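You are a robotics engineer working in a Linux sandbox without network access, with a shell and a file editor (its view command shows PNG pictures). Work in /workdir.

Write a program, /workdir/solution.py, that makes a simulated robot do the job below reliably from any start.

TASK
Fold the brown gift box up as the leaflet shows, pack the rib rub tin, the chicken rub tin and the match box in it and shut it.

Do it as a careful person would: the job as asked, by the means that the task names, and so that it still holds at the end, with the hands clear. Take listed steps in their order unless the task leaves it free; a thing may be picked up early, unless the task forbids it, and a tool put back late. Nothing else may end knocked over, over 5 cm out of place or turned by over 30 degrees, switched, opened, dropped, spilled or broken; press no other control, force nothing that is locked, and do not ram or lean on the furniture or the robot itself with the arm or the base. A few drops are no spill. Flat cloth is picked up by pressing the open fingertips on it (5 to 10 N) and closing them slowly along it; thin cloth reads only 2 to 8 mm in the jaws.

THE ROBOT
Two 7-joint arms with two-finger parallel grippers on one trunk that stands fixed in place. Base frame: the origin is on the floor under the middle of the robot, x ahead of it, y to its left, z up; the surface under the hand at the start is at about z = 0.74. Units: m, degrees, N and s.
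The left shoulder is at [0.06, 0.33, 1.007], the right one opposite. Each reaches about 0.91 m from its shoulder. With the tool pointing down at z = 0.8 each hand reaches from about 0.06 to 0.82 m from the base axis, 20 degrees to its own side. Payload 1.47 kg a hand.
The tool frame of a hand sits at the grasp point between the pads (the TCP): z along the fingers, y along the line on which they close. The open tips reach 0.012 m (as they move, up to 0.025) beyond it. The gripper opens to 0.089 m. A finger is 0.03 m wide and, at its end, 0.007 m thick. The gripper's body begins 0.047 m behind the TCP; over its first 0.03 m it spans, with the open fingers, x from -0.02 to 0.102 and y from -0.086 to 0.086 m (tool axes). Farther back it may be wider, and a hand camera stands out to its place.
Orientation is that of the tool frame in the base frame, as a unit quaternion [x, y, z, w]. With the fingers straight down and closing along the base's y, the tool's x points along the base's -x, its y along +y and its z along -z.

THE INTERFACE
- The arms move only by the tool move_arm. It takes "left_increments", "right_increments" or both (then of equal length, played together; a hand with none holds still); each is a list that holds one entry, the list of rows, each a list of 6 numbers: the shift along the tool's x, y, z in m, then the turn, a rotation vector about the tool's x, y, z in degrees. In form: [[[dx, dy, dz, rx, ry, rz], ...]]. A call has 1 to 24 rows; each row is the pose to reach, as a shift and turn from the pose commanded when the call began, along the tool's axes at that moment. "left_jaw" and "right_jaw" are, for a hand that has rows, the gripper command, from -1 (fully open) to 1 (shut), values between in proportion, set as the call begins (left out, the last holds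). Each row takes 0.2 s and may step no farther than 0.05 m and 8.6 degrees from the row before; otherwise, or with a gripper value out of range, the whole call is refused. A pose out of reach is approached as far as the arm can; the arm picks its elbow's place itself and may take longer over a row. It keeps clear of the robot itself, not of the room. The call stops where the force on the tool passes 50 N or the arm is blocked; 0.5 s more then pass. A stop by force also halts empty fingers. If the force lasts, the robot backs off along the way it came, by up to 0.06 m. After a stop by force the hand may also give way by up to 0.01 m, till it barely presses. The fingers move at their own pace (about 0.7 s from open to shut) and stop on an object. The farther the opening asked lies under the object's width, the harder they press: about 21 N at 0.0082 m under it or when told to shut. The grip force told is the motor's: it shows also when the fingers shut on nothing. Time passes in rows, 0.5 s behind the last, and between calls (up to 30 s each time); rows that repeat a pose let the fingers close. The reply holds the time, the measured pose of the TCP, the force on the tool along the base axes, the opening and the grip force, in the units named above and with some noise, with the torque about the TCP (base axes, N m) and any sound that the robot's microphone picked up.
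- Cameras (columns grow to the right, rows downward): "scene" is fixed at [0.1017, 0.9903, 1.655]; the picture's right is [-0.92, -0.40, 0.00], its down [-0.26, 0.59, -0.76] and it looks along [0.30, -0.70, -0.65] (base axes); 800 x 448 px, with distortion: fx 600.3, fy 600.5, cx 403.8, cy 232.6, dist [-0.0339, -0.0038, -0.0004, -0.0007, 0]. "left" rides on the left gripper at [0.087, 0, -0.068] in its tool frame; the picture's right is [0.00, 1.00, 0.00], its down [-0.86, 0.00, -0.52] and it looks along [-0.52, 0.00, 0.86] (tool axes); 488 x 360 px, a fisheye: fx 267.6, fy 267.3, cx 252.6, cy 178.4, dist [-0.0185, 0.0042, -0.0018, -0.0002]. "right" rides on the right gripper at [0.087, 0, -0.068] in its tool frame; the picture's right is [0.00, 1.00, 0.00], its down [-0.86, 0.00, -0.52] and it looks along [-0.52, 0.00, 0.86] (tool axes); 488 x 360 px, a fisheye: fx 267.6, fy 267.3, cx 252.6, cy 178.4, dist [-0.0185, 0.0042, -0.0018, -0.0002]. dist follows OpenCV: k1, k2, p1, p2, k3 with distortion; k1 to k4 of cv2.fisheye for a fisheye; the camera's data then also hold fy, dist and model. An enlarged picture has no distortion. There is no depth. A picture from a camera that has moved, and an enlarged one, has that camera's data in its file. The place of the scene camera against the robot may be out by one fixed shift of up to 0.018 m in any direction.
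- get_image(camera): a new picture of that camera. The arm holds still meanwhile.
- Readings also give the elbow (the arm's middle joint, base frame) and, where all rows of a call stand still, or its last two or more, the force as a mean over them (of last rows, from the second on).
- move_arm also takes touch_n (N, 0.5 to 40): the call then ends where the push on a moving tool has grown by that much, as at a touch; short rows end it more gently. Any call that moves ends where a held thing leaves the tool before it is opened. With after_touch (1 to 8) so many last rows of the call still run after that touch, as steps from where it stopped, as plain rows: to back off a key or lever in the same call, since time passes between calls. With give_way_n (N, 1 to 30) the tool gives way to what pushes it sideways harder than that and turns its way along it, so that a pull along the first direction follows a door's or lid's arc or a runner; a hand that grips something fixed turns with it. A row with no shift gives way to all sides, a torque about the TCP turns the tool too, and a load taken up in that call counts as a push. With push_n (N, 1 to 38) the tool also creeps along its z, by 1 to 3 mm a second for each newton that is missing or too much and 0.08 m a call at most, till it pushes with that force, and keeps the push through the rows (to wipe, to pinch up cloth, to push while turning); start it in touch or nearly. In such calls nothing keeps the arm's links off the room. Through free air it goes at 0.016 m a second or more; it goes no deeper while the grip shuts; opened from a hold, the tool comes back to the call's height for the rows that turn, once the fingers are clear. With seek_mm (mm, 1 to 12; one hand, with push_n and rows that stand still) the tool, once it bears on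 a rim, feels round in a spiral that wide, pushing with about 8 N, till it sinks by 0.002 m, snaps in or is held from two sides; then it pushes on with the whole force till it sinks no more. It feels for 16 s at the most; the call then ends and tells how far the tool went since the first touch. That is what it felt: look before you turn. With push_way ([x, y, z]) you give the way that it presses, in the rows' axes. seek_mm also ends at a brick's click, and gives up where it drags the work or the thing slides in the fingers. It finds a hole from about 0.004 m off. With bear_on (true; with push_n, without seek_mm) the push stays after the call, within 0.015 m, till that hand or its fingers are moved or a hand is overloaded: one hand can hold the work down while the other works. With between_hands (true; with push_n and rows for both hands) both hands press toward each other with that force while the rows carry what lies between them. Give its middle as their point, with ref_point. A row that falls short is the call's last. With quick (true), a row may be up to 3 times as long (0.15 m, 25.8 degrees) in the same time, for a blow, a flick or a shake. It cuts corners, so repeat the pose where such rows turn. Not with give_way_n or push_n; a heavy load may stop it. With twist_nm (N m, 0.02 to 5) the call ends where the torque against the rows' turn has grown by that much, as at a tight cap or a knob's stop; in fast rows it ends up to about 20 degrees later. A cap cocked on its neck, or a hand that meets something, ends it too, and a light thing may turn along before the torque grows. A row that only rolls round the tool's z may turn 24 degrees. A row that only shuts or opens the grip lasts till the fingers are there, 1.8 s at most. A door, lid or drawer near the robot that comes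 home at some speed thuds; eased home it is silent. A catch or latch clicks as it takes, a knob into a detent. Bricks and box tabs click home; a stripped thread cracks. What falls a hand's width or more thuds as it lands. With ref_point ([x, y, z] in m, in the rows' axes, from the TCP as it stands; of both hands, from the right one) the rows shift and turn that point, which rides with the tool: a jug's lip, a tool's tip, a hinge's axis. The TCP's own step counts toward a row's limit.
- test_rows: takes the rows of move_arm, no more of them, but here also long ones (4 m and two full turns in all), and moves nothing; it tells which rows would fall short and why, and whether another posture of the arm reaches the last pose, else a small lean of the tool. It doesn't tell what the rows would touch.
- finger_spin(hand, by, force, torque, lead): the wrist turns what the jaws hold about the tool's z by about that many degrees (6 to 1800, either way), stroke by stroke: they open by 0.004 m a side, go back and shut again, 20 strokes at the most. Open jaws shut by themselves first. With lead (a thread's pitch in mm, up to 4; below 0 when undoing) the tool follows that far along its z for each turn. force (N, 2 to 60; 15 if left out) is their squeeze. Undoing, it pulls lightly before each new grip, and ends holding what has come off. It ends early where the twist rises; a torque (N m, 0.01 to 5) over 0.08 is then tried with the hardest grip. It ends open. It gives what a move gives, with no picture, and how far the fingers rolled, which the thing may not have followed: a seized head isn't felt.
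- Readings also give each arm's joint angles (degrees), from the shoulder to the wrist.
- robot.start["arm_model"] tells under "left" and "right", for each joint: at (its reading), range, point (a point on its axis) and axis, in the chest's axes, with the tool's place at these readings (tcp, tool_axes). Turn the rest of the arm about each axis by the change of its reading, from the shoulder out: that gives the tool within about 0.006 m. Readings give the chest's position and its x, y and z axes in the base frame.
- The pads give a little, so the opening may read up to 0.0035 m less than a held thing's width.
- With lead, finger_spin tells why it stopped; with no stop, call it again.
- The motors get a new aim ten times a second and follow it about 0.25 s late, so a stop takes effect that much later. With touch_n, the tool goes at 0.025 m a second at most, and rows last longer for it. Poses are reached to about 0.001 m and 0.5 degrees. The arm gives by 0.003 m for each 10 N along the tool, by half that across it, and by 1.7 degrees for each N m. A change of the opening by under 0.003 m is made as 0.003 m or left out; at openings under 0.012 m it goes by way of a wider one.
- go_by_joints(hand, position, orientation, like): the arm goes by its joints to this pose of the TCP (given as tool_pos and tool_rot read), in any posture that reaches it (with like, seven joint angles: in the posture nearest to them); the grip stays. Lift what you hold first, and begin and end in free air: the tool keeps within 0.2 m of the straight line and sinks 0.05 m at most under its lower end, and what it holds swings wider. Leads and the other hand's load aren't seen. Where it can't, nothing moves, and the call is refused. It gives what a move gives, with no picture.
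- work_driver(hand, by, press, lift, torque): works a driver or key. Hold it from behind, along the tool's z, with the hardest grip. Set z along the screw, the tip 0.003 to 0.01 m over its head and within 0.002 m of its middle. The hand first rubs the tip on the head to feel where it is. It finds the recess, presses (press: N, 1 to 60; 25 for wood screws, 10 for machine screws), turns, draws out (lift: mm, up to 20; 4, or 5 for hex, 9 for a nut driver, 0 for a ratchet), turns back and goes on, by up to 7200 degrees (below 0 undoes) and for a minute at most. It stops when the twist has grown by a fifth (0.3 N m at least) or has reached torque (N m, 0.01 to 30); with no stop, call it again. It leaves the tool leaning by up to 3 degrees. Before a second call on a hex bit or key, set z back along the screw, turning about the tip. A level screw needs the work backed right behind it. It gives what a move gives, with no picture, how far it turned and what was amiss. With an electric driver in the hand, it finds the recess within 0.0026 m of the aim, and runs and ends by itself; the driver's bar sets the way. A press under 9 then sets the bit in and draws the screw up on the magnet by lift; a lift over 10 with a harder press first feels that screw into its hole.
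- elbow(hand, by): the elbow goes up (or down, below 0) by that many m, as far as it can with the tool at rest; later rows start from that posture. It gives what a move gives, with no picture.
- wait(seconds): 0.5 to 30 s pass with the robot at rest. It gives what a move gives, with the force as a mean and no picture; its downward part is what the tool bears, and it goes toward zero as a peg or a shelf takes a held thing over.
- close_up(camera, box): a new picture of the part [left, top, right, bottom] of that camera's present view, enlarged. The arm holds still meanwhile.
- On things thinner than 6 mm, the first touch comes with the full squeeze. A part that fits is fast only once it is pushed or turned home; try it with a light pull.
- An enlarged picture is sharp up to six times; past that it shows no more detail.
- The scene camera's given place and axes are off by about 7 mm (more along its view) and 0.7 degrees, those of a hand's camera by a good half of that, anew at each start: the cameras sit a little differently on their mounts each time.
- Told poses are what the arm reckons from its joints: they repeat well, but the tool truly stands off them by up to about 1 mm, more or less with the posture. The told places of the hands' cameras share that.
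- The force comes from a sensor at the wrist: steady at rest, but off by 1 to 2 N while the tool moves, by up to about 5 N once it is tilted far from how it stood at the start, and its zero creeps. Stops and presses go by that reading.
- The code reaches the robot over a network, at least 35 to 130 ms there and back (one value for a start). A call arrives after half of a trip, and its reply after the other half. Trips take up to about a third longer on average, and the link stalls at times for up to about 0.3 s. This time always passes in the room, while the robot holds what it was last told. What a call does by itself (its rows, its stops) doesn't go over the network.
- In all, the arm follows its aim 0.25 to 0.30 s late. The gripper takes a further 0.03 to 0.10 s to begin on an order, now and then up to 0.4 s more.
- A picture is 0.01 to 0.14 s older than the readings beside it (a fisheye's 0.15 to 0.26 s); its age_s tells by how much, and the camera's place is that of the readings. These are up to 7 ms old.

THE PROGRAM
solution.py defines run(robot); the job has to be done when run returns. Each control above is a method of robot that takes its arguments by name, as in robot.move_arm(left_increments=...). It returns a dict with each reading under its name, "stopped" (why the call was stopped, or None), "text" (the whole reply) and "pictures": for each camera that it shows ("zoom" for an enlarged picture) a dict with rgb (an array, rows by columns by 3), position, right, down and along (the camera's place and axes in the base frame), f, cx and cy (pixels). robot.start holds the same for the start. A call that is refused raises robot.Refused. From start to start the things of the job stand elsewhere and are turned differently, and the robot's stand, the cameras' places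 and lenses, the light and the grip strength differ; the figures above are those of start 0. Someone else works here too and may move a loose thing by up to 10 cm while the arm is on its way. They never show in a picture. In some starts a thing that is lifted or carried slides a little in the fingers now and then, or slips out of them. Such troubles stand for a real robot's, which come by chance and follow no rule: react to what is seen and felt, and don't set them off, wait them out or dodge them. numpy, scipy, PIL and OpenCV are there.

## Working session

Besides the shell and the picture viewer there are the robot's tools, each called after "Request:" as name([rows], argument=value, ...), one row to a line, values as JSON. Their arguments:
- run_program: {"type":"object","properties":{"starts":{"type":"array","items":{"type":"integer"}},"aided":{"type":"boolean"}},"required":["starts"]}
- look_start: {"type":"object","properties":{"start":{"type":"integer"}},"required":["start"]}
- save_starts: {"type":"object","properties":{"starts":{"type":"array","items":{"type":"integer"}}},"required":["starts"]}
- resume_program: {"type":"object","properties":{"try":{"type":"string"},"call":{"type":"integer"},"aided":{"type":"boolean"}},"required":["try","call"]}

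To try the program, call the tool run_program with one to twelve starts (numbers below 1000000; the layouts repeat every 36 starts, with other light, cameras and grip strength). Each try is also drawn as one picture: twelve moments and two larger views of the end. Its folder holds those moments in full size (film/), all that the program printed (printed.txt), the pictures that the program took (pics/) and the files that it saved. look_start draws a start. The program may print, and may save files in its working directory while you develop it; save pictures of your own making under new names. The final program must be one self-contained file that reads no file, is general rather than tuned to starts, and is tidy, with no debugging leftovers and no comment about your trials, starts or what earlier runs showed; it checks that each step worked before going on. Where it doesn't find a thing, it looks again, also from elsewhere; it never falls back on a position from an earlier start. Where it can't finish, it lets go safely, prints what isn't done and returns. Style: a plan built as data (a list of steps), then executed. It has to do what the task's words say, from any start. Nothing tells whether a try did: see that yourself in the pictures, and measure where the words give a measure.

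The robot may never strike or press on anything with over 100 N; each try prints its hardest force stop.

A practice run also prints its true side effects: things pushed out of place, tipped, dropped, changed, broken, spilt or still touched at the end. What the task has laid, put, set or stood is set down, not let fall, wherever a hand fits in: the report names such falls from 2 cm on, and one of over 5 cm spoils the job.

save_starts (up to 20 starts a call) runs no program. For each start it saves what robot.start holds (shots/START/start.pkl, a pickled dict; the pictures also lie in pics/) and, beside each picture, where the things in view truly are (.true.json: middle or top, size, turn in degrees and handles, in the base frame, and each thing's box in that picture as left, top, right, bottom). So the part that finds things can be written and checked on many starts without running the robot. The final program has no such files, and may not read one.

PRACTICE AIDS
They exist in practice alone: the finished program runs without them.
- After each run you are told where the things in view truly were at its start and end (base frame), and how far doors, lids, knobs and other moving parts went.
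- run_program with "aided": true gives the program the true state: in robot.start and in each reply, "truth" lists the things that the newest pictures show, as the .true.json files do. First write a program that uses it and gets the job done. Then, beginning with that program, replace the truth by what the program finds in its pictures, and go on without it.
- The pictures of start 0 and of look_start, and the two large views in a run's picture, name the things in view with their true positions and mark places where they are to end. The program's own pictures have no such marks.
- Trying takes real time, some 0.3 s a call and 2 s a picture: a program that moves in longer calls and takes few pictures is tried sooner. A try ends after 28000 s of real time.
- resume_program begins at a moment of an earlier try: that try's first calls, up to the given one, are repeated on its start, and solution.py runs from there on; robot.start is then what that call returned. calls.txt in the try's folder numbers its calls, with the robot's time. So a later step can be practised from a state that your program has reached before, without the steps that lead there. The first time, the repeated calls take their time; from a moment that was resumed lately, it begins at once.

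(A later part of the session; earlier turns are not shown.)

View /tmp/a.png

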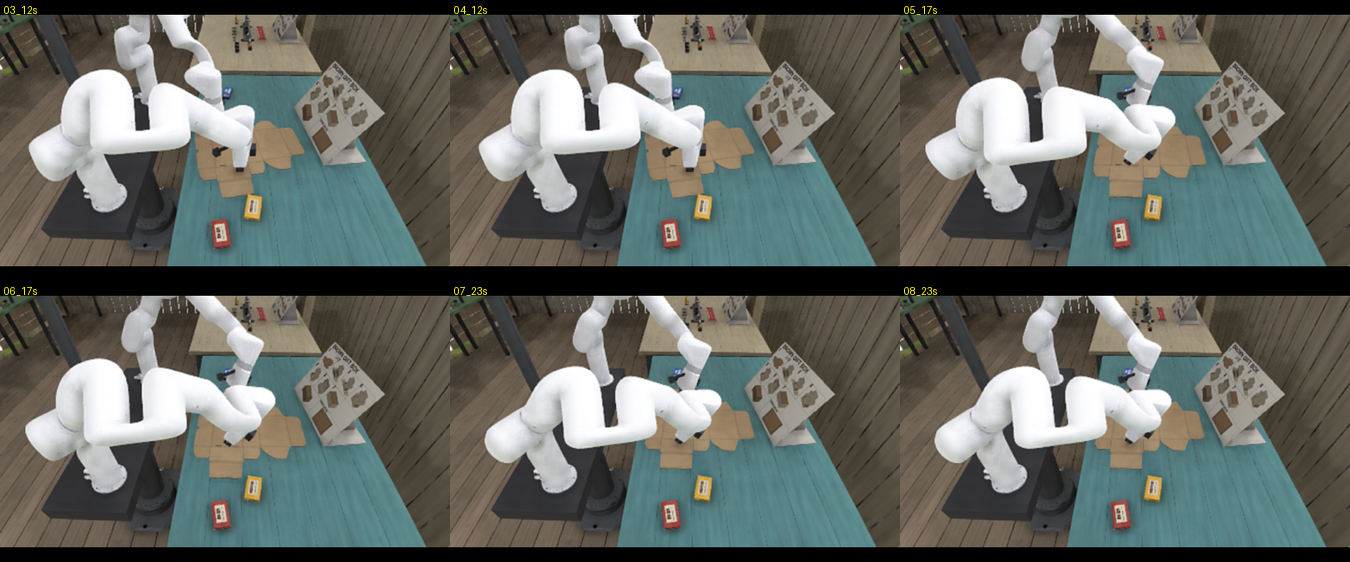

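```bash
cd /workdir; cat > dev/lib1.py <<'EOF'
import json
import numpy as np, cv2
from scipy.spatial.transform import Rotation as Rot
np.set_printoptions(precision=4, suppress=True, linewidth=200)
UP=np.array([0,0,1.0]); HANDS=('left','right'); SIDE={'left':-1,'right':1}; OTHER={'left':'right','right':'left'}
def unit(v):
    v=np.asarray(v,float); return v/np.linalg.norm(v)
def rz(a): return Rot.from_euler('z',a,degrees=True).as_matrix()
def rot(axis,a): return Rot.from_rotvec(unit(axis)*np.radians(a)).as_matrix()
def sin(a): return np.sin(np.radians(a))
def cos(a): return np.cos(np.radians(a))
def wrap(a): return (a+180)%360-180
def frame(z,x):
    z=unit(z); x=np.asarray(x,float); x=unit(x-z*(x@z)); return np.column_stack([x,np.cross(z,x),z])
def tipz(opening):
    s=np.clip((opening/2-0.009)/0.055,-1,1)
    return 0.055*np.sqrt(1-s*s)-0.0299
def jaw(opening): return float(np.clip(1-2*opening/0.0889,-1,1))
def tip(p,R,opening=0.0,off=(0,0,0)):
    return (np.asarray(p)-R@(np.array([0,0,tipz(opening)])+np.array(off)/1000),R)
def back(pose,d): return (pose[0]-pose[1][:,2]*d,pose[1])
def shifted(pose,v): return (pose[0]+np.asarray(v),pose[1])
def turned(pose,point,axis,a):
    Q=rot(axis,a); return (point+Q@(pose[0]-point),Q@pose[1])
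def down(az): return frame(-UP,[cos(az),sin(az),0])
def split(R,hand):
    z=R[:,2]; ax=np.cross(-UP,z); n=np.linalg.norm(ax)
    lean=ax/n*np.arctan2(n,-z[2]) if n>1e-9 else np.zeros(3)
    x=Rot.from_rotvec(-lean).apply(R[:,0]); low=150 if hand=='left' else -150
    return lean,(np.degrees(np.arctan2(x[1],x[0]))-low)%360+low
def join(lean,az): return Rot.from_rotvec(lean).as_matrix()@down(az)
def between(hand,a,b,t):
    (la,aa),(lb,ab)=split(a[1],hand),split(b[1],hand)
    return (a[0]+(b[0]-a[0])*t,join(la+(lb-la)*t,aa+(ab-aa)*t))
def apart(a,b): return np.degrees(Rot.from_matrix(a[1].T@b[1]).magnitude())
class Rig:
    def __init__(s,robot):
        s.robot=robot; s.r=robot.start; s.cmd={h:s.meas(h) for h in HANDS}; s.verbose=0; s.tr={}; s.calls=0
        s.log=open('log.jsonl','w'); s.note(s.r,'start')
    def note(s,r,tag='',rows=None):
        for t in r.get('truth',[]) or []: s.tr[t['name'].replace('brown gift box ','')]=t
        s.now=[t['name'].replace('brown gift box ','') for t in r.get('truth',[]) or []]
        d={k:(np.asarray(v).tolist() if not isinstance(v,(str,type(None))) else v) for k,v in r.items() if k.startswith(('left_','right_','time','stopped'))}
        s.log.write(json.dumps(dict(tag=tag,r=d,truth=r.get('truth'),rows=rows))+'\n'); s.log.flush()
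    def meas(s,h): return np.array(s.r[h+'_tool_pos']),Rot.from_quat(s.r[h+'_tool_rot']).as_matrix()
    def force(s,h): return np.array(s.r.get(h+'_mean force',s.r[h+'_contact_force']))
    def sync(s,h):
        p,R=s.meas(h); f=R.T@s.force(h)
        s.cmd[h]=(p-R@(f*np.array([1.5e-4,1.5e-4,3e-4])),R)
    def rows(s,h,poses):
        p0,R0=s.cmd[h]
        return [[[float(v) for v in np.r_[R0.T@(p-p0),Rot.from_matrix(R0.T@R).as_rotvec(degrees=True)]] for p,R in poses]]
    def dense(s,ways,step,turn):
        n=max(len(w) for w in ways.values()); out={h:[] for h in ways}; last={h:s.cmd[h] for h in ways}
        for i in range(n):
            nxt={h:w[min(i,len(w)-1)] for h,w in ways.items()}; k=1
            for h in ways:
                m=[between(h,last[h],nxt[h],t) for t in np.linspace(0,1,9)]
                k=max(k,int(np.ceil(np.linalg.norm(nxt[h][0]-last[h][0])/step-1e-6)),int(np.ceil(8*max(apart(a,b) for a,b in zip(m,m[1:]))/turn-1e-6)))
            for h in ways: out[h]+=[between(h,last[h],nxt[h],j/k) for j in range(1,k+1)]
            last=nxt
        return out
    def move(s,ways,step=0.04,turn=8,jaws={},tag='',**kw):
        d=s.dense(ways,step,turn); n=len(next(iter(d.values())))
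        way=kw.pop('push_way',None)
        for i in range(0,n,24):
            a=dict(kw)
            for h in d:
                a[h+'_increments']=s.rows(h,d[h][i:i+24])
                if h in jaws and i==0: a[h+'_jaw']=jaw(jaws[h])
                if way is not None: a['push_way']=[float(v) for v in s.cmd[h][1].T@unit(way)]
            s.r=s.robot.move_arm(**a); s.calls+=1
            s.note(s.r,tag,{h:[[p.tolist(),Rot.from_matrix(R).as_quat().tolist()] for p,R in d[h][i:i+24]] for h in d})
            for h in d:
                s.cmd[h]=want=d[h][i:i+24][-1]
                if s.r['stopped'] or 'push_n' in kw or 'give_way_n' in kw: s.sync(h)
                p,R=s.meas(h); err=(p-want[0])*1000
                if s.verbose or s.r['stopped'] or (np.linalg.norm(err)>6 and 'push_n' not in kw) or apart((p,R),want)>3:
                    print(f"#{s.calls}[{tag}] {h[0]} err={np.round(err,1)} {apart((p,R),want):.1f} F={np.round(s.force(h),1)} o={s.r[h+'_opening']*1000:.1f} {np.round(s.r[h+'_joint angles']).astype(int)}{(s.r['stopped'] or '')[8:85]}")
            extra=[l for l in s.r['text'].split('\n') if not l.startswith(('left_','right_','time','chest','left joints','right joints','stops so','stopped in'))]
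            if extra: print('   >>',tag,str(extra)[:200])
            if s.r['stopped']: break
        return s.r
    def grip(s,**jaws): return s.move({h:[s.cmd[h]] for h in jaws},jaws=jaws,tag='grip')
    def wait(s,t): s.r=s.robot.wait(seconds=t); s.calls+=1; s.note(s.r,'wait')
    def pic(s,cam='scene'):
        r=s.robot.get_image(camera=cam); s.calls+=1; s.note(r,'pic'); return r['pictures'][cam]
    def zoom(s,box,cam='scene'):
        r=s.robot.close_up(camera=cam,box=[int(v) for v in box]); s.calls+=1; s.note(r,'pic'); return r['pictures']['zoom']
    def box(s):
        b=s.tr['brown gift box']; return Box(b['centre'],b['yaw'])
    def angles(s,tag=''):
        b=s.tr['brown gift box']; short=lambda n:''.join(w[0] for w in n.split())
        print(f'#{s.calls}',tag,b['centre'],b['yaw'],b['tilt'],' '.join(f"{short(n)}={t['now']}" for n,t in sorted(s.tr.items()) if 'now' in t and n in s.now and abs(t['now'])>0.9))
class Box:
    def __init__(s,c,yaw,z=0.74):
        s.c=np.array([c[0],c[1],z]); s.yaw=yaw; s.R=rz(yaw)
    def P(s,x,y,z): return s.c+s.R@np.array([x,y,z])/1000
    def V(s,x,y,z): return s.R@np.array([x,y,z],float)
    def wall(s,end,a,x,v,slant=0,cam=1,opening=0.003,n=0):
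        """Pinch pose on the front (end=-1) or back wall standing at angle a."""
        out=np.array([0,end*cos(a),sin(a)]); inside=np.array([0,-end*sin(a),cos(a)]); X=np.array([1.,0,0])
        p=np.array([x,end*66.5,1.4])+v*out+n*inside
        z=-out*cos(slant)-X*sin(slant)
        return tip(s.P(*p),frame(s.R@z,s.R@(cam*(X*cos(slant)-out*sin(slant)))),opening)
def home(h,az=None):
    return (np.array([0.40,-0.30*SIDE[h],1.0]),down(az if az is not None else (270 if h=='left' else 90)))
EOF
cat > dev/s1.py <<'EOF'
def stroke(g,B,shift,turn):
    m=B.P(0,30,0)
    def pair(t,z):
        u=rz(turn*(t-0.5))@np.array([0,1.,0]); c=m+shift*t+UP*z
        return {h:tip(c-SIDE[h]*0.11*u,rot([1,0,0],SIDE[h]*15)@down(0)) for h in HANDS}
    ways=lambda L:{h:[w[h] for w in L] for h in HANDS}
    g.move(ways([pair(0,0.06)]),jaws=dict(left=0,right=0),tag='above')
    g.move(ways([pair(0,0.007)]),step=0.025,tag='near')
    g.move(ways([pair(0,0.007)]*5),push_n=8,push_way=-UP,tag='press')
    dz={h:g.cmd[h][0]-pair(0,0.007)[h][0] for h in HANDS}
    print('dz',{h:np.round(dz[h]*1000,1) for h in HANDS},np.round(g.force('left'),1),np.round(g.force('right'),1))
    n=int(np.clip(np.ceil((np.linalg.norm(shift)+0.11*abs(np.radians(turn)))/0.008),2,24))
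    g.move(ways([{h:shifted(w,dz[h]) for h,w in pair(t,0.007).items()} for t in np.linspace(0,1,n+1)[1:]]),push_n=8,push_way=-UP,tag='drag')
    print('F',np.round(g.force('left'),1),np.round(g.force('right'),1))
    g.move(ways([pair(1,0.06)]),step=0.02,tag='up')
def drag(g,goal):
    for i in range(8):
        B=g.box(); g.angles('drag')
        turn=wrap(goal.yaw-B.yaw); shift=goal.P(0,30,0)-B.P(0,30,0)
        if abs(turn)<2 and abs(shift[0])<0.004 and abs(shift[1])<0.015: return
        stroke(g,B,shift/0.78,np.clip(turn/0.52,-64,64))
def hold_floor(g,B,h,x,y,force=20):
    R=rot(B.V(0,1,0),SIDE[h]*25)@frame(-UP,B.V(SIDE[h]*-1,0,0))
    P=lambda z:tip(B.P(x,y,z),R,0.05)
    g.move({h:[P(70),P(14)]},jaws={h:0.05},tag='to floor')
    g.move({h:[P(12)]*8},push_n=force,push_way=-UP,bear_on=True,tag='hold')
    print('hold',np.round(g.force(h),1),np.round((g.meas(h)[0]-P(0)[0])*1000,1))
def torque(g,h,point,axis):
    p=g.meas(h)[0]
    return (np.array(g.r[h+'_torque'])+np.cross(p-point,g.force(h)))@axis
def front_wall(g):
    B=g.box(); X=45
    W=lambda a,**k:B.wall(-1,a,X,45,cam=-1,**k)
    hook=shifted(W(45),B.V(0,-0.012,-0.033))
    g.move({'right':[shifted(g.cmd['right'],UP*0.08)]})
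    g.move({'right':[shifted(back(hook,0.05),UP*0.05),back(hook,0.04)]},jaws=dict(right=0.04),tag='pre hook')
    hold_floor(g,B,'left',-30,-10)
    g.verbose=1
    g.move({'right':[hook]},step=0.015,tag='hook'); g.angles()
    g.move({'right':[W(45)]},step=0.006,tag='lift'); g.angles()
    g.grip(right=0); g.angles()
    g.move({'left':[back(g.cmd['left'],0.1),home('left')]},tag='away'); g.angles()
    last=45
    for a in (70,90,105,118,100,92):
        g.move({'right':[W(t) for t in np.linspace(last,a,int(abs(a-last)/5)+2)[1:]]},tag=a); last=a
        g.angles(f"M={torque(g,'right',B.P(0,-66.5,1.4),B.V(1,0,0)):.2f}")
    g.grip(right=0.03); g.angles('open'); g.wait(10); g.angles('later')
    g.zoom([250,100,570,330])
def run(robot):
    g=Rig(robot)
    g.move({h:[(g.cmd[h][0]*[1,0,1]+[0,-0.2*SIDE[h],0],g.cmd[h][1]),(np.array([0.45,-0.2*SIDE[h],0.9]),down(0))] for h in HANDS})
    drag(g,Box([0.315+0.1095,0],-90))
    front_wall(g)
EOF
cat dev/lib1.py dev/s1.py > solution.py
```

```text
(no output)
```

Request:
run_program(starts=[12], aided=true)

```text
start 12: the program ran to its end; ended at 68 s after 34 calls; force stops 0; side effects: rub box front is still touched; picture: runs/019_start12/film.png
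truly, at the start (base frame, m): brown gift box middle [0.487, -0.042, 0.741], turned -94.0 degrees; rib rub tin middle [0.479, -0.463, 0.748], turned 100.0 degrees; brown gift box inside top [0.491, -0.043, 0.743], turned -94.0 degrees; chicken rub tin middle [0.592, -0.363, 0.748], turned 80.0 degrees; match box middle [0.486, 0.392, 0.748], turned 79.0 degrees; brown gift box left outer wall middle [0.498, 0.102, 0.741], turned to 0.0 degrees (shut 90.0, open 0.0); brown gift box left front ear middle [0.396, 0.1, 0.741], turned to -0.0 degrees (shut 90.0, open 0.0); brown gift box left wall top middle [0.501, 0.142, 0.741], turned to 0.0 degrees (shut 90.0, open 0.0); brown gift box left inner wall middle [0.504, 0.181, 0.741], turned to 0.0 degrees (shut 90.0, open 0.0); brown gift box left back ear middle [0.599, 0.084, 0.741], turned to 0.0 degrees (shut 90.0, open 0.0); brown gift box front wall middle [0.384, -0.034, 0.741], turned to 0.0 degrees (shut 90.0, open 0.0); brown gift box back wall middle [0.59, -0.05, 0.741], turned to -0.0 degrees (shut 90.0, open 0.0); brown gift box right inner wall middle [0.47, -0.266, 0.741], turned to 0.0 degrees (shut 90.0, open 0.0); brown gift box right front ear middle [0.375, -0.169, 0.741], turned to -0.0 degrees (shut 90.0, open 0.0); brown gift box left lid wing middle [0.701, 0.066, 0.741], turned to 0.0 degrees (shut 90.0, open 0.0); brown gift box right wall top middle [0.473, -0.227, 0.741], turned to 0.0 degrees (shut 90.0, open 0.0)
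truly, at the end (base frame, m): brown gift box middle [0.444, 0.0, 0.742], turned -88.0 degrees; rib rub tin middle [0.479, -0.463, 0.748], turned 100.0 degrees; brown gift box inside top [0.448, 0.0, 0.743], turned -88.0 degrees; chicken rub tin middle [0.592, -0.363, 0.748], turned 80.0 degrees; match box middle [0.486, 0.392, 0.748], turned 79.0 degrees; brown gift box front wall middle [0.362, -0.002, 0.775], turned to 65.4 degrees (shut 90.0, open 0.0); brown gift box left front ear middle [0.359, 0.133, 0.774], turned to 0.0 degrees (shut 90.0, open 0.0); brown gift box right front ear middle [0.366, -0.137, 0.774], turned to 0.0 degrees (shut 90.0, open 0.0); brown gift box left outer wall middle [0.439, 0.145, 0.742], turned to -0.0 degrees (shut 90.0, open 0.0); brown gift box left wall top middle [0.438, 0.185, 0.742], turned to 0.1 degrees (shut 90.0, open 0.0); brown gift box right outer wall middle [0.448, -0.145, 0.742], turned to -0.0 degrees (shut 90.0, open 0.0); brown gift box left back ear middle [0.541, 0.138, 0.742], turned to 0.0 degrees (shut 90.0, open 0.0); brown gift box back wall middle [0.547, 0.003, 0.742], turned to 0.1 degrees (shut 90.0, open 0.0); brown gift box left inner wall middle [0.437, 0.224, 0.742], turned to -0.0 degrees (shut 90.0, open 0.0); brown gift box right wall top middle [0.449, -0.184, 0.742], turned to 0.0 degrees (shut 90.0, open 0.0); brown gift box right inner wall middle [0.45, -0.224, 0.742], turned to 0.0 degrees (shut 90.0, open 0.0)
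truly, parts that move: brown gift box left outer wall turns from 90 (shut) to 0 (open) degrees: 0 at the start, 0 to 0.2 on the way, -0 at the end; brown gift box left front ear turns from 90 (shut) to 0 (open) degrees: -0 at the start, -0 to -0 on the way, 0 at the end; brown gift box left wall top turns from 90 (shut) to 0 (open) degrees: 0 at the start, 0 to 0.2 on the way, 0.1 at the end; brown gift box left inner wall turns from 90 (shut) to 0 (open) degrees: 0 at the start, 0 to 0 on the way, -0 at the end; brown gift box left back ear turns from 90 (shut) to 0 (open) degrees: 0 at the start, 0 to 0 on the way, 0 at the end; brown gift box front wall turns from 90 (shut) to 0 (open) degrees: 0 at the start, 0 to 115.8 on the way, 65.4 at the end; brown gift box back wall turns from 90 (shut) to 0 (open) degrees: -0 at the start, -0 to 0.2 on the way, 0.1 at the end; brown gift box right inner wall turns from 90 (shut) to 0 (open) degrees: 0 at the start, 0 to 0 on the way, 0 at the end
1] -94.0 0 
dz {'left': array([ 1. , -3.1, -5.3]), 'right': array([ 0.8,  0.3, -5.8])} [-2.   2.2  5.3] [-1.9 -0.9  6. ]
F [ 5.3 -2.8 15.8] [ 2.3 -4.3  7.6]
#7[up] l err=[-6.7  2.2 -6. ] 1.3 F=[-0.6 -0.3 -0.3] o=0.0 [  4   3  21 144  25  31   4]
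#7 drag [0.431, -0.002, 0.742] -89.0 0 
#8[above] l err=[-5.7  2.1 -7.1] 1.5 F=[-0.6 -0.9 -0.1] o=0.0 [  4   8  20 137  21  32   7]
#9[near] l err=[-7.2  2.1 -3.4] 1.3 F=[-3.   0.4  8.6] o=0.0 [  5  16  20 138  21  24   5]
dz {'left': array([-6.6,  1.5, -6.3]), 'right': array([-2.6,  1.2, -6. ])} [-3.6  0.8  9.3] [-2.6 -1.4  7.2]
F [ 1.3 -1.4  6.9] [ 2.5 -3.2 10.7]
#12 drag [0.429, 0.0, 0.742] -90.0 0 
dz {'left': array([-2.3, -1.6, -5.7]), 'right': array([-4.3,  0.1, -5.6])} [-2.   2.3  6.5] [-2.7 -1.3  6.7]
F [2.  1.4 6.1] [ 2.7 -1.1  5.8]
#17 drag [0.427, -0.001, 0.741] -90.0 0 
hold [-3.9  2.  19.6] [-1.6 -0.9  8.5]
#22[hook] r err=[-3.2 -0.7 -0.6] 0.7 F=[ 0.3  0.  -0.2] o=40.0 [ 32  12  34 153 -98  46  65]
#22  [0.427, -0.001, 0.741] -90.0 0 
#23[lift] r err=[-6.2 -1.6 -1.9] 1.0 F=[-4.  -0.9 -2.4] o=40.8 [ 30   3  34 155 -92  40  56]
#23  [0.429, -0.001, 0.741] -89.0 0 fw=23.2
#24[grip] r err=[-3.7 -1.8  0.8] 0.7 F=[-2.8 -2.6  2. ] o=4.4 [ 30   3  34 155 -92  41  57]
#24  [0.432, -0.001, 0.741] -89.0 0 fw=39.6
#25[away] l err=[  14.6 -229.5 -172.4] 25.0 F=[-0.9 -0.6 -0.1] o=49.1 [ -5   4  36 143  44  28 -97]in row 3 (left hand): the held thing left the tool; the commanded pose is now
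#25  [0.432, 0.0, 0.742] -89.0 0 fw=40.6
#26[70] r err=[-2.2  0.8  5.2] 1.3 F=[-1.9 -0.7  8.6] o=3.6 [ 23  -2  26 152 -45  22  -1]
#26 M=0.24 [0.431, 0.0, 0.741] -89.0 0 fw=66.0
#27[90] r err=[0.2 1.2 7.1] 1.8 F=[ 0.2 -1.6  9.9] o=3.6 [ 21   4  23 140  -5  35 -42]
#27 M=0.28 [0.431, 0.0, 0.741] -89.0 0 fw=86.3
#28[105] r err=[0.5 1.1 7.9] 1.5 F=[1.1 0.4 9.4] o=3.2 [ 16  14  22 126   4  52 -54]
#28 M=0.32 [0.429, -0.001, 0.741] -90.0 0 fw=102.1
#29[118] r err=[-0.2  1.1  7.7] 1.4 F=[ 0.3 -2.  11.4] o=3.2 [ 14  25  22 112   6  67 -59]
#29 M=0.42 [0.425, 0.0, 0.741] -89.0 0 fw=115.8
#30[100] r err=[-0.3  0.7  7.1] 1.0 F=[-0.6 -2.4 11.7] o=3.2 [ 17  11  23 131   3  47 -53]
#30 M=0.07 [0.425, 0.0, 0.741] -89.0 0 fw=99.9
#31[92] r err=[-1.5  0.8  7.3] 1.0 F=[-1.5 -2.3 10.6] o=3.2 [ 20   5  23 139  -2  38 -46]
#31 M=0.07 [0.425, 0.0, 0.741] -89.0 0 fw=91.7
#32[grip] r err=[-1.4  0.9  7.3] 1.0 F=[-0.2 -0.1  0.1] o=30.0 [ 20   5  23 139  -2  38 -46]
#32 open [0.443, 0.0, 0.742] -88.0 0 fw=65.4
#33 later [0.444, 0.0, 0.742] -88.0 0 fw=65.4
```

```bash
cd /workdir; python3 - <<'EOF'
s=open('dev/lib1.py').read()
old=s[s.index("    def move(s,ways"):s.index("    def grip(s")]
new='''    def move(s,ways,step=0.04,turn=8,jaws={},tag='',free=False,**kw):
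        """free: the move ends in free air, so the commanded pose may be read off the measured one."""
        d=s.dense(ways,step,turn); way=kw.pop('push_way',None); first=True
        while d and len(next(iter(d.values()))):
            a=dict(kw); part={h:d[h][:24] for h in d}
            for h in d:
                a[h+'_increments']=s.rows(h,part[h])
                if h in jaws and first: a[h+'_jaw']=jaw(jaws[h])
                if way is not None: a['push_way']=[float(v) for v in s.cmd[h][1].T@unit(way)]
            s.r=s.robot.move_arm(**a); s.calls+=1; first=False
            s.note(s.r,tag,{h:[[p.tolist(),Rot.from_matrix(R).as_quat().tolist()] for p,R in part[h]] for h in d})
            for h in d:
                s.cmd[h]=want=part[h][-1]; p,R=s.meas(h); err=(p-want[0])*1000
                if s.r['stopped']: s.cmd[h]=(p,R); s.unsure.add(h)
                elif 'push_n' in kw:
                    w=unit(way); s.cmd[h]=shifted(want,w*((p-want[0])@w-s.force(h)@w*4.5e-4)); s.unsure.add(h)
                elif free and h in s.unsure and len(d[h])<=24:
                    s.cmd[h]=(p,R); s.unsure.discard(h)
                if s.verbose or s.r['stopped'] or (np.linalg.norm(err)>6 and 'push_n' not in kw) or apart((p,R),want)>3:
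                    print(f"#{s.calls}[{tag}] {h[0]} err={np.round(err,1)} {apart((p,R),want):.1f} F={np.round(s.force(h),1)} o={s.r[h+'_opening']*1000:.1f} {np.round(s.r[h+'_joint angles']).astype(int)}{(s.r['stopped'] or '')[8:85]}")
            extra=[l for l in s.r['text'].split('\\n') if not l.startswith(('left_','right_','time','chest','left joints','right joints','stops so','stopped in'))]
            if extra: print('   >>',tag,str(extra)[:200])
            if s.r['stopped'] and not (free and 'left the tool' in s.r['stopped']): break
            if s.r['stopped']:
                k=int(s.r['stopped'].split()[3]); d=s.dense({h:d[h][min(k,len(d[h]))-1:] for h in d},step*1.01,turn*1.01)
            else: d={h:d[h][24:] for h in d}
        return s.r
'''
s=s.replace(old,new).replace("s.calls=0\n","s.calls=0; s.unsure=set(HANDS)\n")
open('dev/lib1.py','w').write(s)
s=open('dev/s1.py').read()
s=s.replace("step=0.02,tag='up')","step=0.02,tag='up',free=True)").replace("tag='away')","tag='away',free=True)")
i=s.index("    last=45"); j=s.index("def run(")
s=s[:i]+'''    g.verbose=0
    now=45
    for top,hold in ((100,0),(100,20),(100,0),(125,0),(150,0),(150,0)):
        def arc(a0,a1): g.move({'right':[W(t) for t in np.linspace(a0,a1,int(abs(a1-a0)/6)+2)[1:]]+[W(a1)]*2},tag=a1)
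        def M(): return f"M={torque(g,'right',g.box().P(0,-66.5,1.4),B.V(1,0,0)):.2f} F={np.round(g.force('right'),1)}"
        arc(now,top); g.angles(M())
        if hold: g.wait(hold); g.angles('held '+M())
        rest=0.65*(top-17)
        for a0,a1 in ((top,top-15),(top-15,top-30),(top-30,rest)): arc(a0,a1); g.angles(M())
        g.grip(right=0.06); g.angles('open')
        B=g.box(); now=g.tr['front wall']['now']
        g.move({'right':[W(now)]},free=True); g.grip(right=0)
'''+s[j:]
open('dev/s1.py','w').write(s)
EOF
cat dev/lib1.py dev/s1.py > solution.py
```

```text
(no output)
```

Request:
run_program(starts=[12], aided=true)

```text
start 12: the program ran to its end; ended at 136 s after 64 calls; force stops 0; side effects: rub box front is still touched; picture: runs/020_start12/film.png
truly, at the start (base frame, m): brown gift box middle [0.487, -0.042, 0.741], turned -94.0 degrees; rib rub tin middle [0.479, -0.463, 0.748], turned 100.0 degrees; brown gift box inside top [0.491, -0.043, 0.743], turned -94.0 degrees; chicken rub tin middle [0.592, -0.363, 0.748], turned 80.0 degrees; match box middle [0.486, 0.392, 0.748], turned 79.0 degrees; brown gift box left outer wall middle [0.498, 0.102, 0.741], turned to 0.0 degrees (shut 90.0, open 0.0); brown gift box left front ear middle [0.396, 0.1, 0.741], turned to -0.0 degrees (shut 90.0, open 0.0); brown gift box left wall top middle [0.501, 0.142, 0.741], turned to 0.0 degrees (shut 90.0, open 0.0); brown gift box left inner wall middle [0.504, 0.181, 0.741], turned to 0.0 degrees (shut 90.0, open 0.0); brown gift box left back ear middle [0.599, 0.084, 0.741], turned to 0.0 degrees (shut 90.0, open 0.0); brown gift box front wall middle [0.384, -0.034, 0.741], turned to 0.0 degrees (shut 90.0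, open 0.0); brown gift box back wall middle [0.59, -0.05, 0.741], turned to -0.0 degrees (shut 90.0, open 0.0); brown gift box right inner wall middle [0.47, -0.266, 0.741], turned to 0.0 degrees (shut 90.0, open 0.0); brown gift box right front ear middle [0.375, -0.169, 0.741], turned to -0.0 degrees (shut 90.0, open 0.0); brown gift box left lid wing middle [0.701, 0.066, 0.741], turned to 0.0 degrees (shut 90.0, open 0.0); brown gift box right wall top middle [0.473, -0.227, 0.741], turned to 0.0 degrees (shut 90.0, open 0.0)
truly, at the end (base frame, m): brown gift box middle [0.439, -0.005, 0.742], turned -90.0 degrees; rib rub tin middle [0.479, -0.463, 0.748], turned 100.0 degrees; brown gift box inside top [0.443, -0.005, 0.743], turned -90.0 degrees; chicken rub tin middle [0.592, -0.363, 0.748], turned 80.0 degrees; match box middle [0.486, 0.392, 0.748], turned 79.0 degrees; brown gift box front wall middle [0.365, -0.006, 0.777], turned to 78.8 degrees (shut 90.0, open 0.0); brown gift box right front ear middle [0.365, -0.141, 0.776], turned to -1.1 degrees (shut 90.0, open 0.0); brown gift box right outer wall middle [0.439, -0.15, 0.742], turned to 0.0 degrees (shut 90.0, open 0.0); brown gift box right wall top middle [0.44, -0.19, 0.742], turned to 0.0 degrees (shut 90.0, open 0.0); brown gift box left front ear middle [0.364, 0.129, 0.776], turned to -1.1 degrees (shut 90.0, open 0.0); brown gift box back wall middle [0.542, -0.005, 0.742], turned to -0.0 degrees (shut 90.0, open 0.0); brown gift box right inner wall middle [0.44, -0.229, 0.742], turned to -0.0 degrees (shut 90.0, open 0.0); brown gift box right back ear middle [0.541, -0.14, 0.742], turned to 0.1 degrees (shut 90.0, open 0.0); brown gift box left outer wall middle [0.438, 0.14,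 0.742], turned to 0.2 degrees (shut 90.0, open 0.0); brown gift box left wall top middle [0.438, 0.18, 0.742], turned to 0.3 degrees (shut 90.0, open 0.0); brown gift box left back ear middle [0.54, 0.13, 0.742], turned to 0.6 degrees (shut 90.0, open 0.0)
truly, parts that move: brown gift box left outer wall turns from 90 (shut) to 0 (open) degrees: 0 at the start, 0 to 0.5 on the way, 0.2 at the end; brown gift box left front ear turns from 90 (shut) to 0 (open) degrees: -0 at the start, -10.5 to -0 on the way, -1.1 at the end; brown gift box left wall top turns from 90 (shut) to 0 (open) degrees: 0 at the start, 0 to 0.5 on the way, 0.3 at the end; brown gift box left inner wall turns from 90 (shut) to 0 (open) degrees: 0 at the start, 0 to 0.1 on the way, 0 at the end; brown gift box left back ear turns from 90 (shut) to 0 (open) degrees: 0 at the start, 0 to 0.7 on the way, 0.6 at the end; brown gift box front wall turns from 90 (shut) to 0 (open) degrees: 0 at the start, 0 to 142.7 on the way, 78.8 at the end; brown gift box back wall turns from 90 (shut) to 0 (open) degrees: -0 at the start, -0 to 0.7 on the way, -0 at the end; brown gift box right inner wall turns from 90 (shut) to 0 (open) degrees: 0 at the start, 0 to 0 on the way, -0 at the end
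.001, 0.742] -89.0 0 fw=41.9
#22[100] r err=[1.3 1.6 5.8] 1.3 F=[ 0.3 -0.2  6.4] o=3.2 [ 17  11  23 131   2  46 -51]
#22 M=0.26 F=[ 0.3 -0.2  6.4] [0.431, -0.001, 0.741] -90.0 0 fw=97.8
#23 M=0.16 F=[-0.2 -0.2  5.2] [0.431, -0.001, 0.742] -90.0 0 fw=83.1
#24 M=0.04 F=[ 0.7 -1.   4.8] [0.433, -0.002, 0.741] -90.0 0 fw=67.8
#25 M=-0.07 F=[ 0.2 -0.7  4.4] [0.433, -0.003, 0.742] -90.0 0 fw=52.2
#26 open [0.433, -0.003, 0.742] -90.0 0 fw=48.7
#29 M=0.19 F=[-0.4  0.1  1.4] [0.435, -0.003, 0.742] -90.0 0 fw=98.0
#30 held M=0.20 F=[-0.2 -0.   1.2] [0.434, -0.003, 0.743] -90.0 0 fw=98.5
#31 M=0.15 F=[-0.1 -0.1  1.5] [0.435, -0.004, 0.742] -90.0 0 fw=84.0
#32 M=0.10 F=[-0.  -0.4  0.2] [0.434, -0.003, 0.742] -90.0 0 fw=69.0
#33 M=0.02 F=[-0.  -0.1 -0. ] [0.434, -0.003, 0.742] -90.0 0 fw=53.3
#34 open [0.434, -0.003, 0.742] -90.0 0 fw=53.2
#37 M=0.23 F=[-0.8  0.1  1.2] [0.435, -0.003, 0.742] -90.0 0 fw=98.4
#38 M=0.14 F=[0.1 0.1 0.5] [0.436, -0.004, 0.742] -90.0 0 fw=83.7
#39 M=0.00 F=[ 0.  -0.1  0.3] [0.435, -0.004, 0.742] -90.0 0 fw=69.0
#40 M=-0.03 F=[ 0.2 -0.  -0. ] [0.436, -0.004, 0.742] -90.0 0 fw=53.1
#41 open [0.436, -0.004, 0.741] -90.0 0 fw=53.1
#44 M=0.27 F=[-0.3 -0.4  1.1] [0.437, -0.005, 0.742] -90.0 1 fw=122.8
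#45 M=0.17 F=[-0.3 -0.2  0.6] [0.437, -0.005, 0.742] -90.0 0 fw=108.4
#46 M=0.11 F=[-0.  -0.1  0.4] [0.437, -0.004, 0.742] -90.0 1 fw=93.4
#47 M=0.01 F=[-0.  -0.2  0. ] [0.436, -0.005, 0.742] -90.0 0 fw=68.9
#48 open [0.436, -0.005, 0.742] -90.0 0 fw=64.2
#51[150] r err=[2.1 0.9 7.6] 1.6 F=[-3.  -0.9 11.8] o=5.2 [ 14  61  19  68  10 106 -61]
#51 M=1.28 F=[-3.  -0.9 11.8] [0.441, -0.005, 0.741] -90.0 0 fw=142.4 lfe=-9.7 rfe=-9.7
#52 M=0.24 F=[-0.5 -0.4  0.6] [0.437, -0.006, 0.742] -90.0 0 fw=133.7 lfe=-1.2 rfe=-1.2
#53 M=0.22 F=[-0.8 -0.2  0.7] [0.436, -0.005, 0.742] -90.0 0 fw=118.6 lfe=-1.2 rfe=-1.2
#54 M=0.10 F=[-0.3 -0.2  0. ] [0.437, -0.005, 0.742] -90.0 0 fw=85.3 lfe=-1.1 rfe=-1.1
#55 open [0.437, -0.005, 0.742] -90.0 0 fw=75.4 lfe=-1.1 rfe=-1.1
#58[150] r err=[1.7 1.2 7.8] 1.7 F=[-2.4 -0.7 12.8] o=5.2 [ 15  61  18  67  11 106 -62]
#58 M=1.37 F=[-2.4 -0.7 12.8] [0.441, -0.005, 0.741] -90.0 0 fw=142.7 lfe=-10.5 rfe=-10.5
#59 M=0.24 F=[-0.9 -0.4  0.3] [0.437, -0.006, 0.742] -90.0 0 fw=133.5 lfe=-1.1 rfe=-1.1
#60 M=0.14 F=[-0.4 -0.1  0.1] [0.437, -0.006, 0.742] -90.0 0 fw=118.8 lfe=-1.1 rfe=-1.1
#61 M=0.10 F=[-0.4  0.1 -0.1] [0.438, -0.005, 0.742] -90.0 0 fw=85.6 lfe=-1.1 rfe=-1.1
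#62 open [0.438, -0.005, 0.742] -90.0 0 fw=79.4 lfe=-1.1 rfe=-1.1
```

```bash
cd /workdir; head -c 1800 runs/020_start12/printed.txt
```

```text
#2 drag [0.487, -0.042, 0.741] -94.0 0 
dz {'left': array([ 0. ,  0. , -6.1]), 'right': array([ 0. ,  0. , -6.5])} [-2.4  2.2  5.8] [-2.2 -0.7  6.2]
F [ 4.4 -2.4 17.6] [ 1.9 -5.   8.6]
#7[up] l err=[-0.2 -8.1 -3.2] 0.2 F=[-0.5 -0.6 -0.1] o=0.0 [  4   3  21 143  25  30   4]
#7 drag [0.432, -0.002, 0.742] -90.0 0 
dz {'left': array([ 0. ,  0. , -5.9]), 'right': array([ 0. ,  0. , -6.7])} [-2.2  2.1  5.3] [-2.3 -1.2  6.7]
F [ 2.1 -0.6  6. ] [ 3.1 -1.7  6.1]
#12 drag [0.428, -0.001, 0.742] -90.0 0 
hold [-5.   2.8 19. ] [ 0.5 -0.4  8.7]
#17[hook] r err=[-0.4 -0.4  0.2] 0.2 F=[-0.6  0.6 -0.3] o=40.0 [ 32  12  34 153 -98  46  65]
#17  [0.428, -0.001, 0.741] -90.0 0 
#18[lift] r err=[-2.4 -2.3 -1.6] 0.6 F=[-3.7 -1.8 -2.6] o=40.8 [ 30   4  33 155 -93  41  57]
#18  [0.431, -0.001, 0.741] -89.0 0 fw=25.0
#19[grip] r err=[-0.7 -1.4  1.7] 1.0 F=[-3.1 -2.4  1.5] o=3.6 [ 30   3  33 155 -94  42  57]
#19  [0.433, -0.001, 0.741] -89.0 0 fw=42.1
#20[away] l err=[  16.8 -229.5 -172.5] 24.8 F=[-0.4 -0.7 -0.7] o=48.8 [ -5   4  36 142  43  28 -97]in row 3 (left hand): the held thing left the tool; the commanded pose is now
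#21[away] l err=[-0.7 -0.2  0. ] 0.3 F=[ 0.6 -0.7 -0.1] o=48.8 [-20 -29  21 136  11  71 -95]
#21  [0.434, -0.001, 0.742] -89.0 0 fw=41.9
#22[100] r err=[1.3 1.6 5.8] 1.3 F=[ 0.3 -0.2  6.4] o=3.2 [ 17  11  23 131   2  46 -51]
#22 M=0.26 F=[ 0.3 -0.2  6.4] [0.431, -0.001, 0.741] -90.0 0 fw=97.8
#23 M=0.16 F=[-0.2 -0.2  5.2] [0.431, -0.001, 0.742] -90.0 0 fw=83.1
#24 M=0.04 F=[ 0.7 -1.   4.8] [0.433, -0.002, 0.741] -90.0 0 fw=67.8
#25 M=-0.07 F=[ 0.2 -0.7  4.4] [0.433, -0.003, 0.742] -90.0 0 fw=52.2
#26 open [0.433, -0.003, 0.742] -90.0 0 fw=48.7
#29 M=0.19 F=[-0.4  0.1  1.4] [0.435, -0.003, 0.742] -90.0 0 fw=98.0
#30 held M=0.20 F=[-0.2 -0.   1.2] [0.434, -0.003, 0.743] -90.
```

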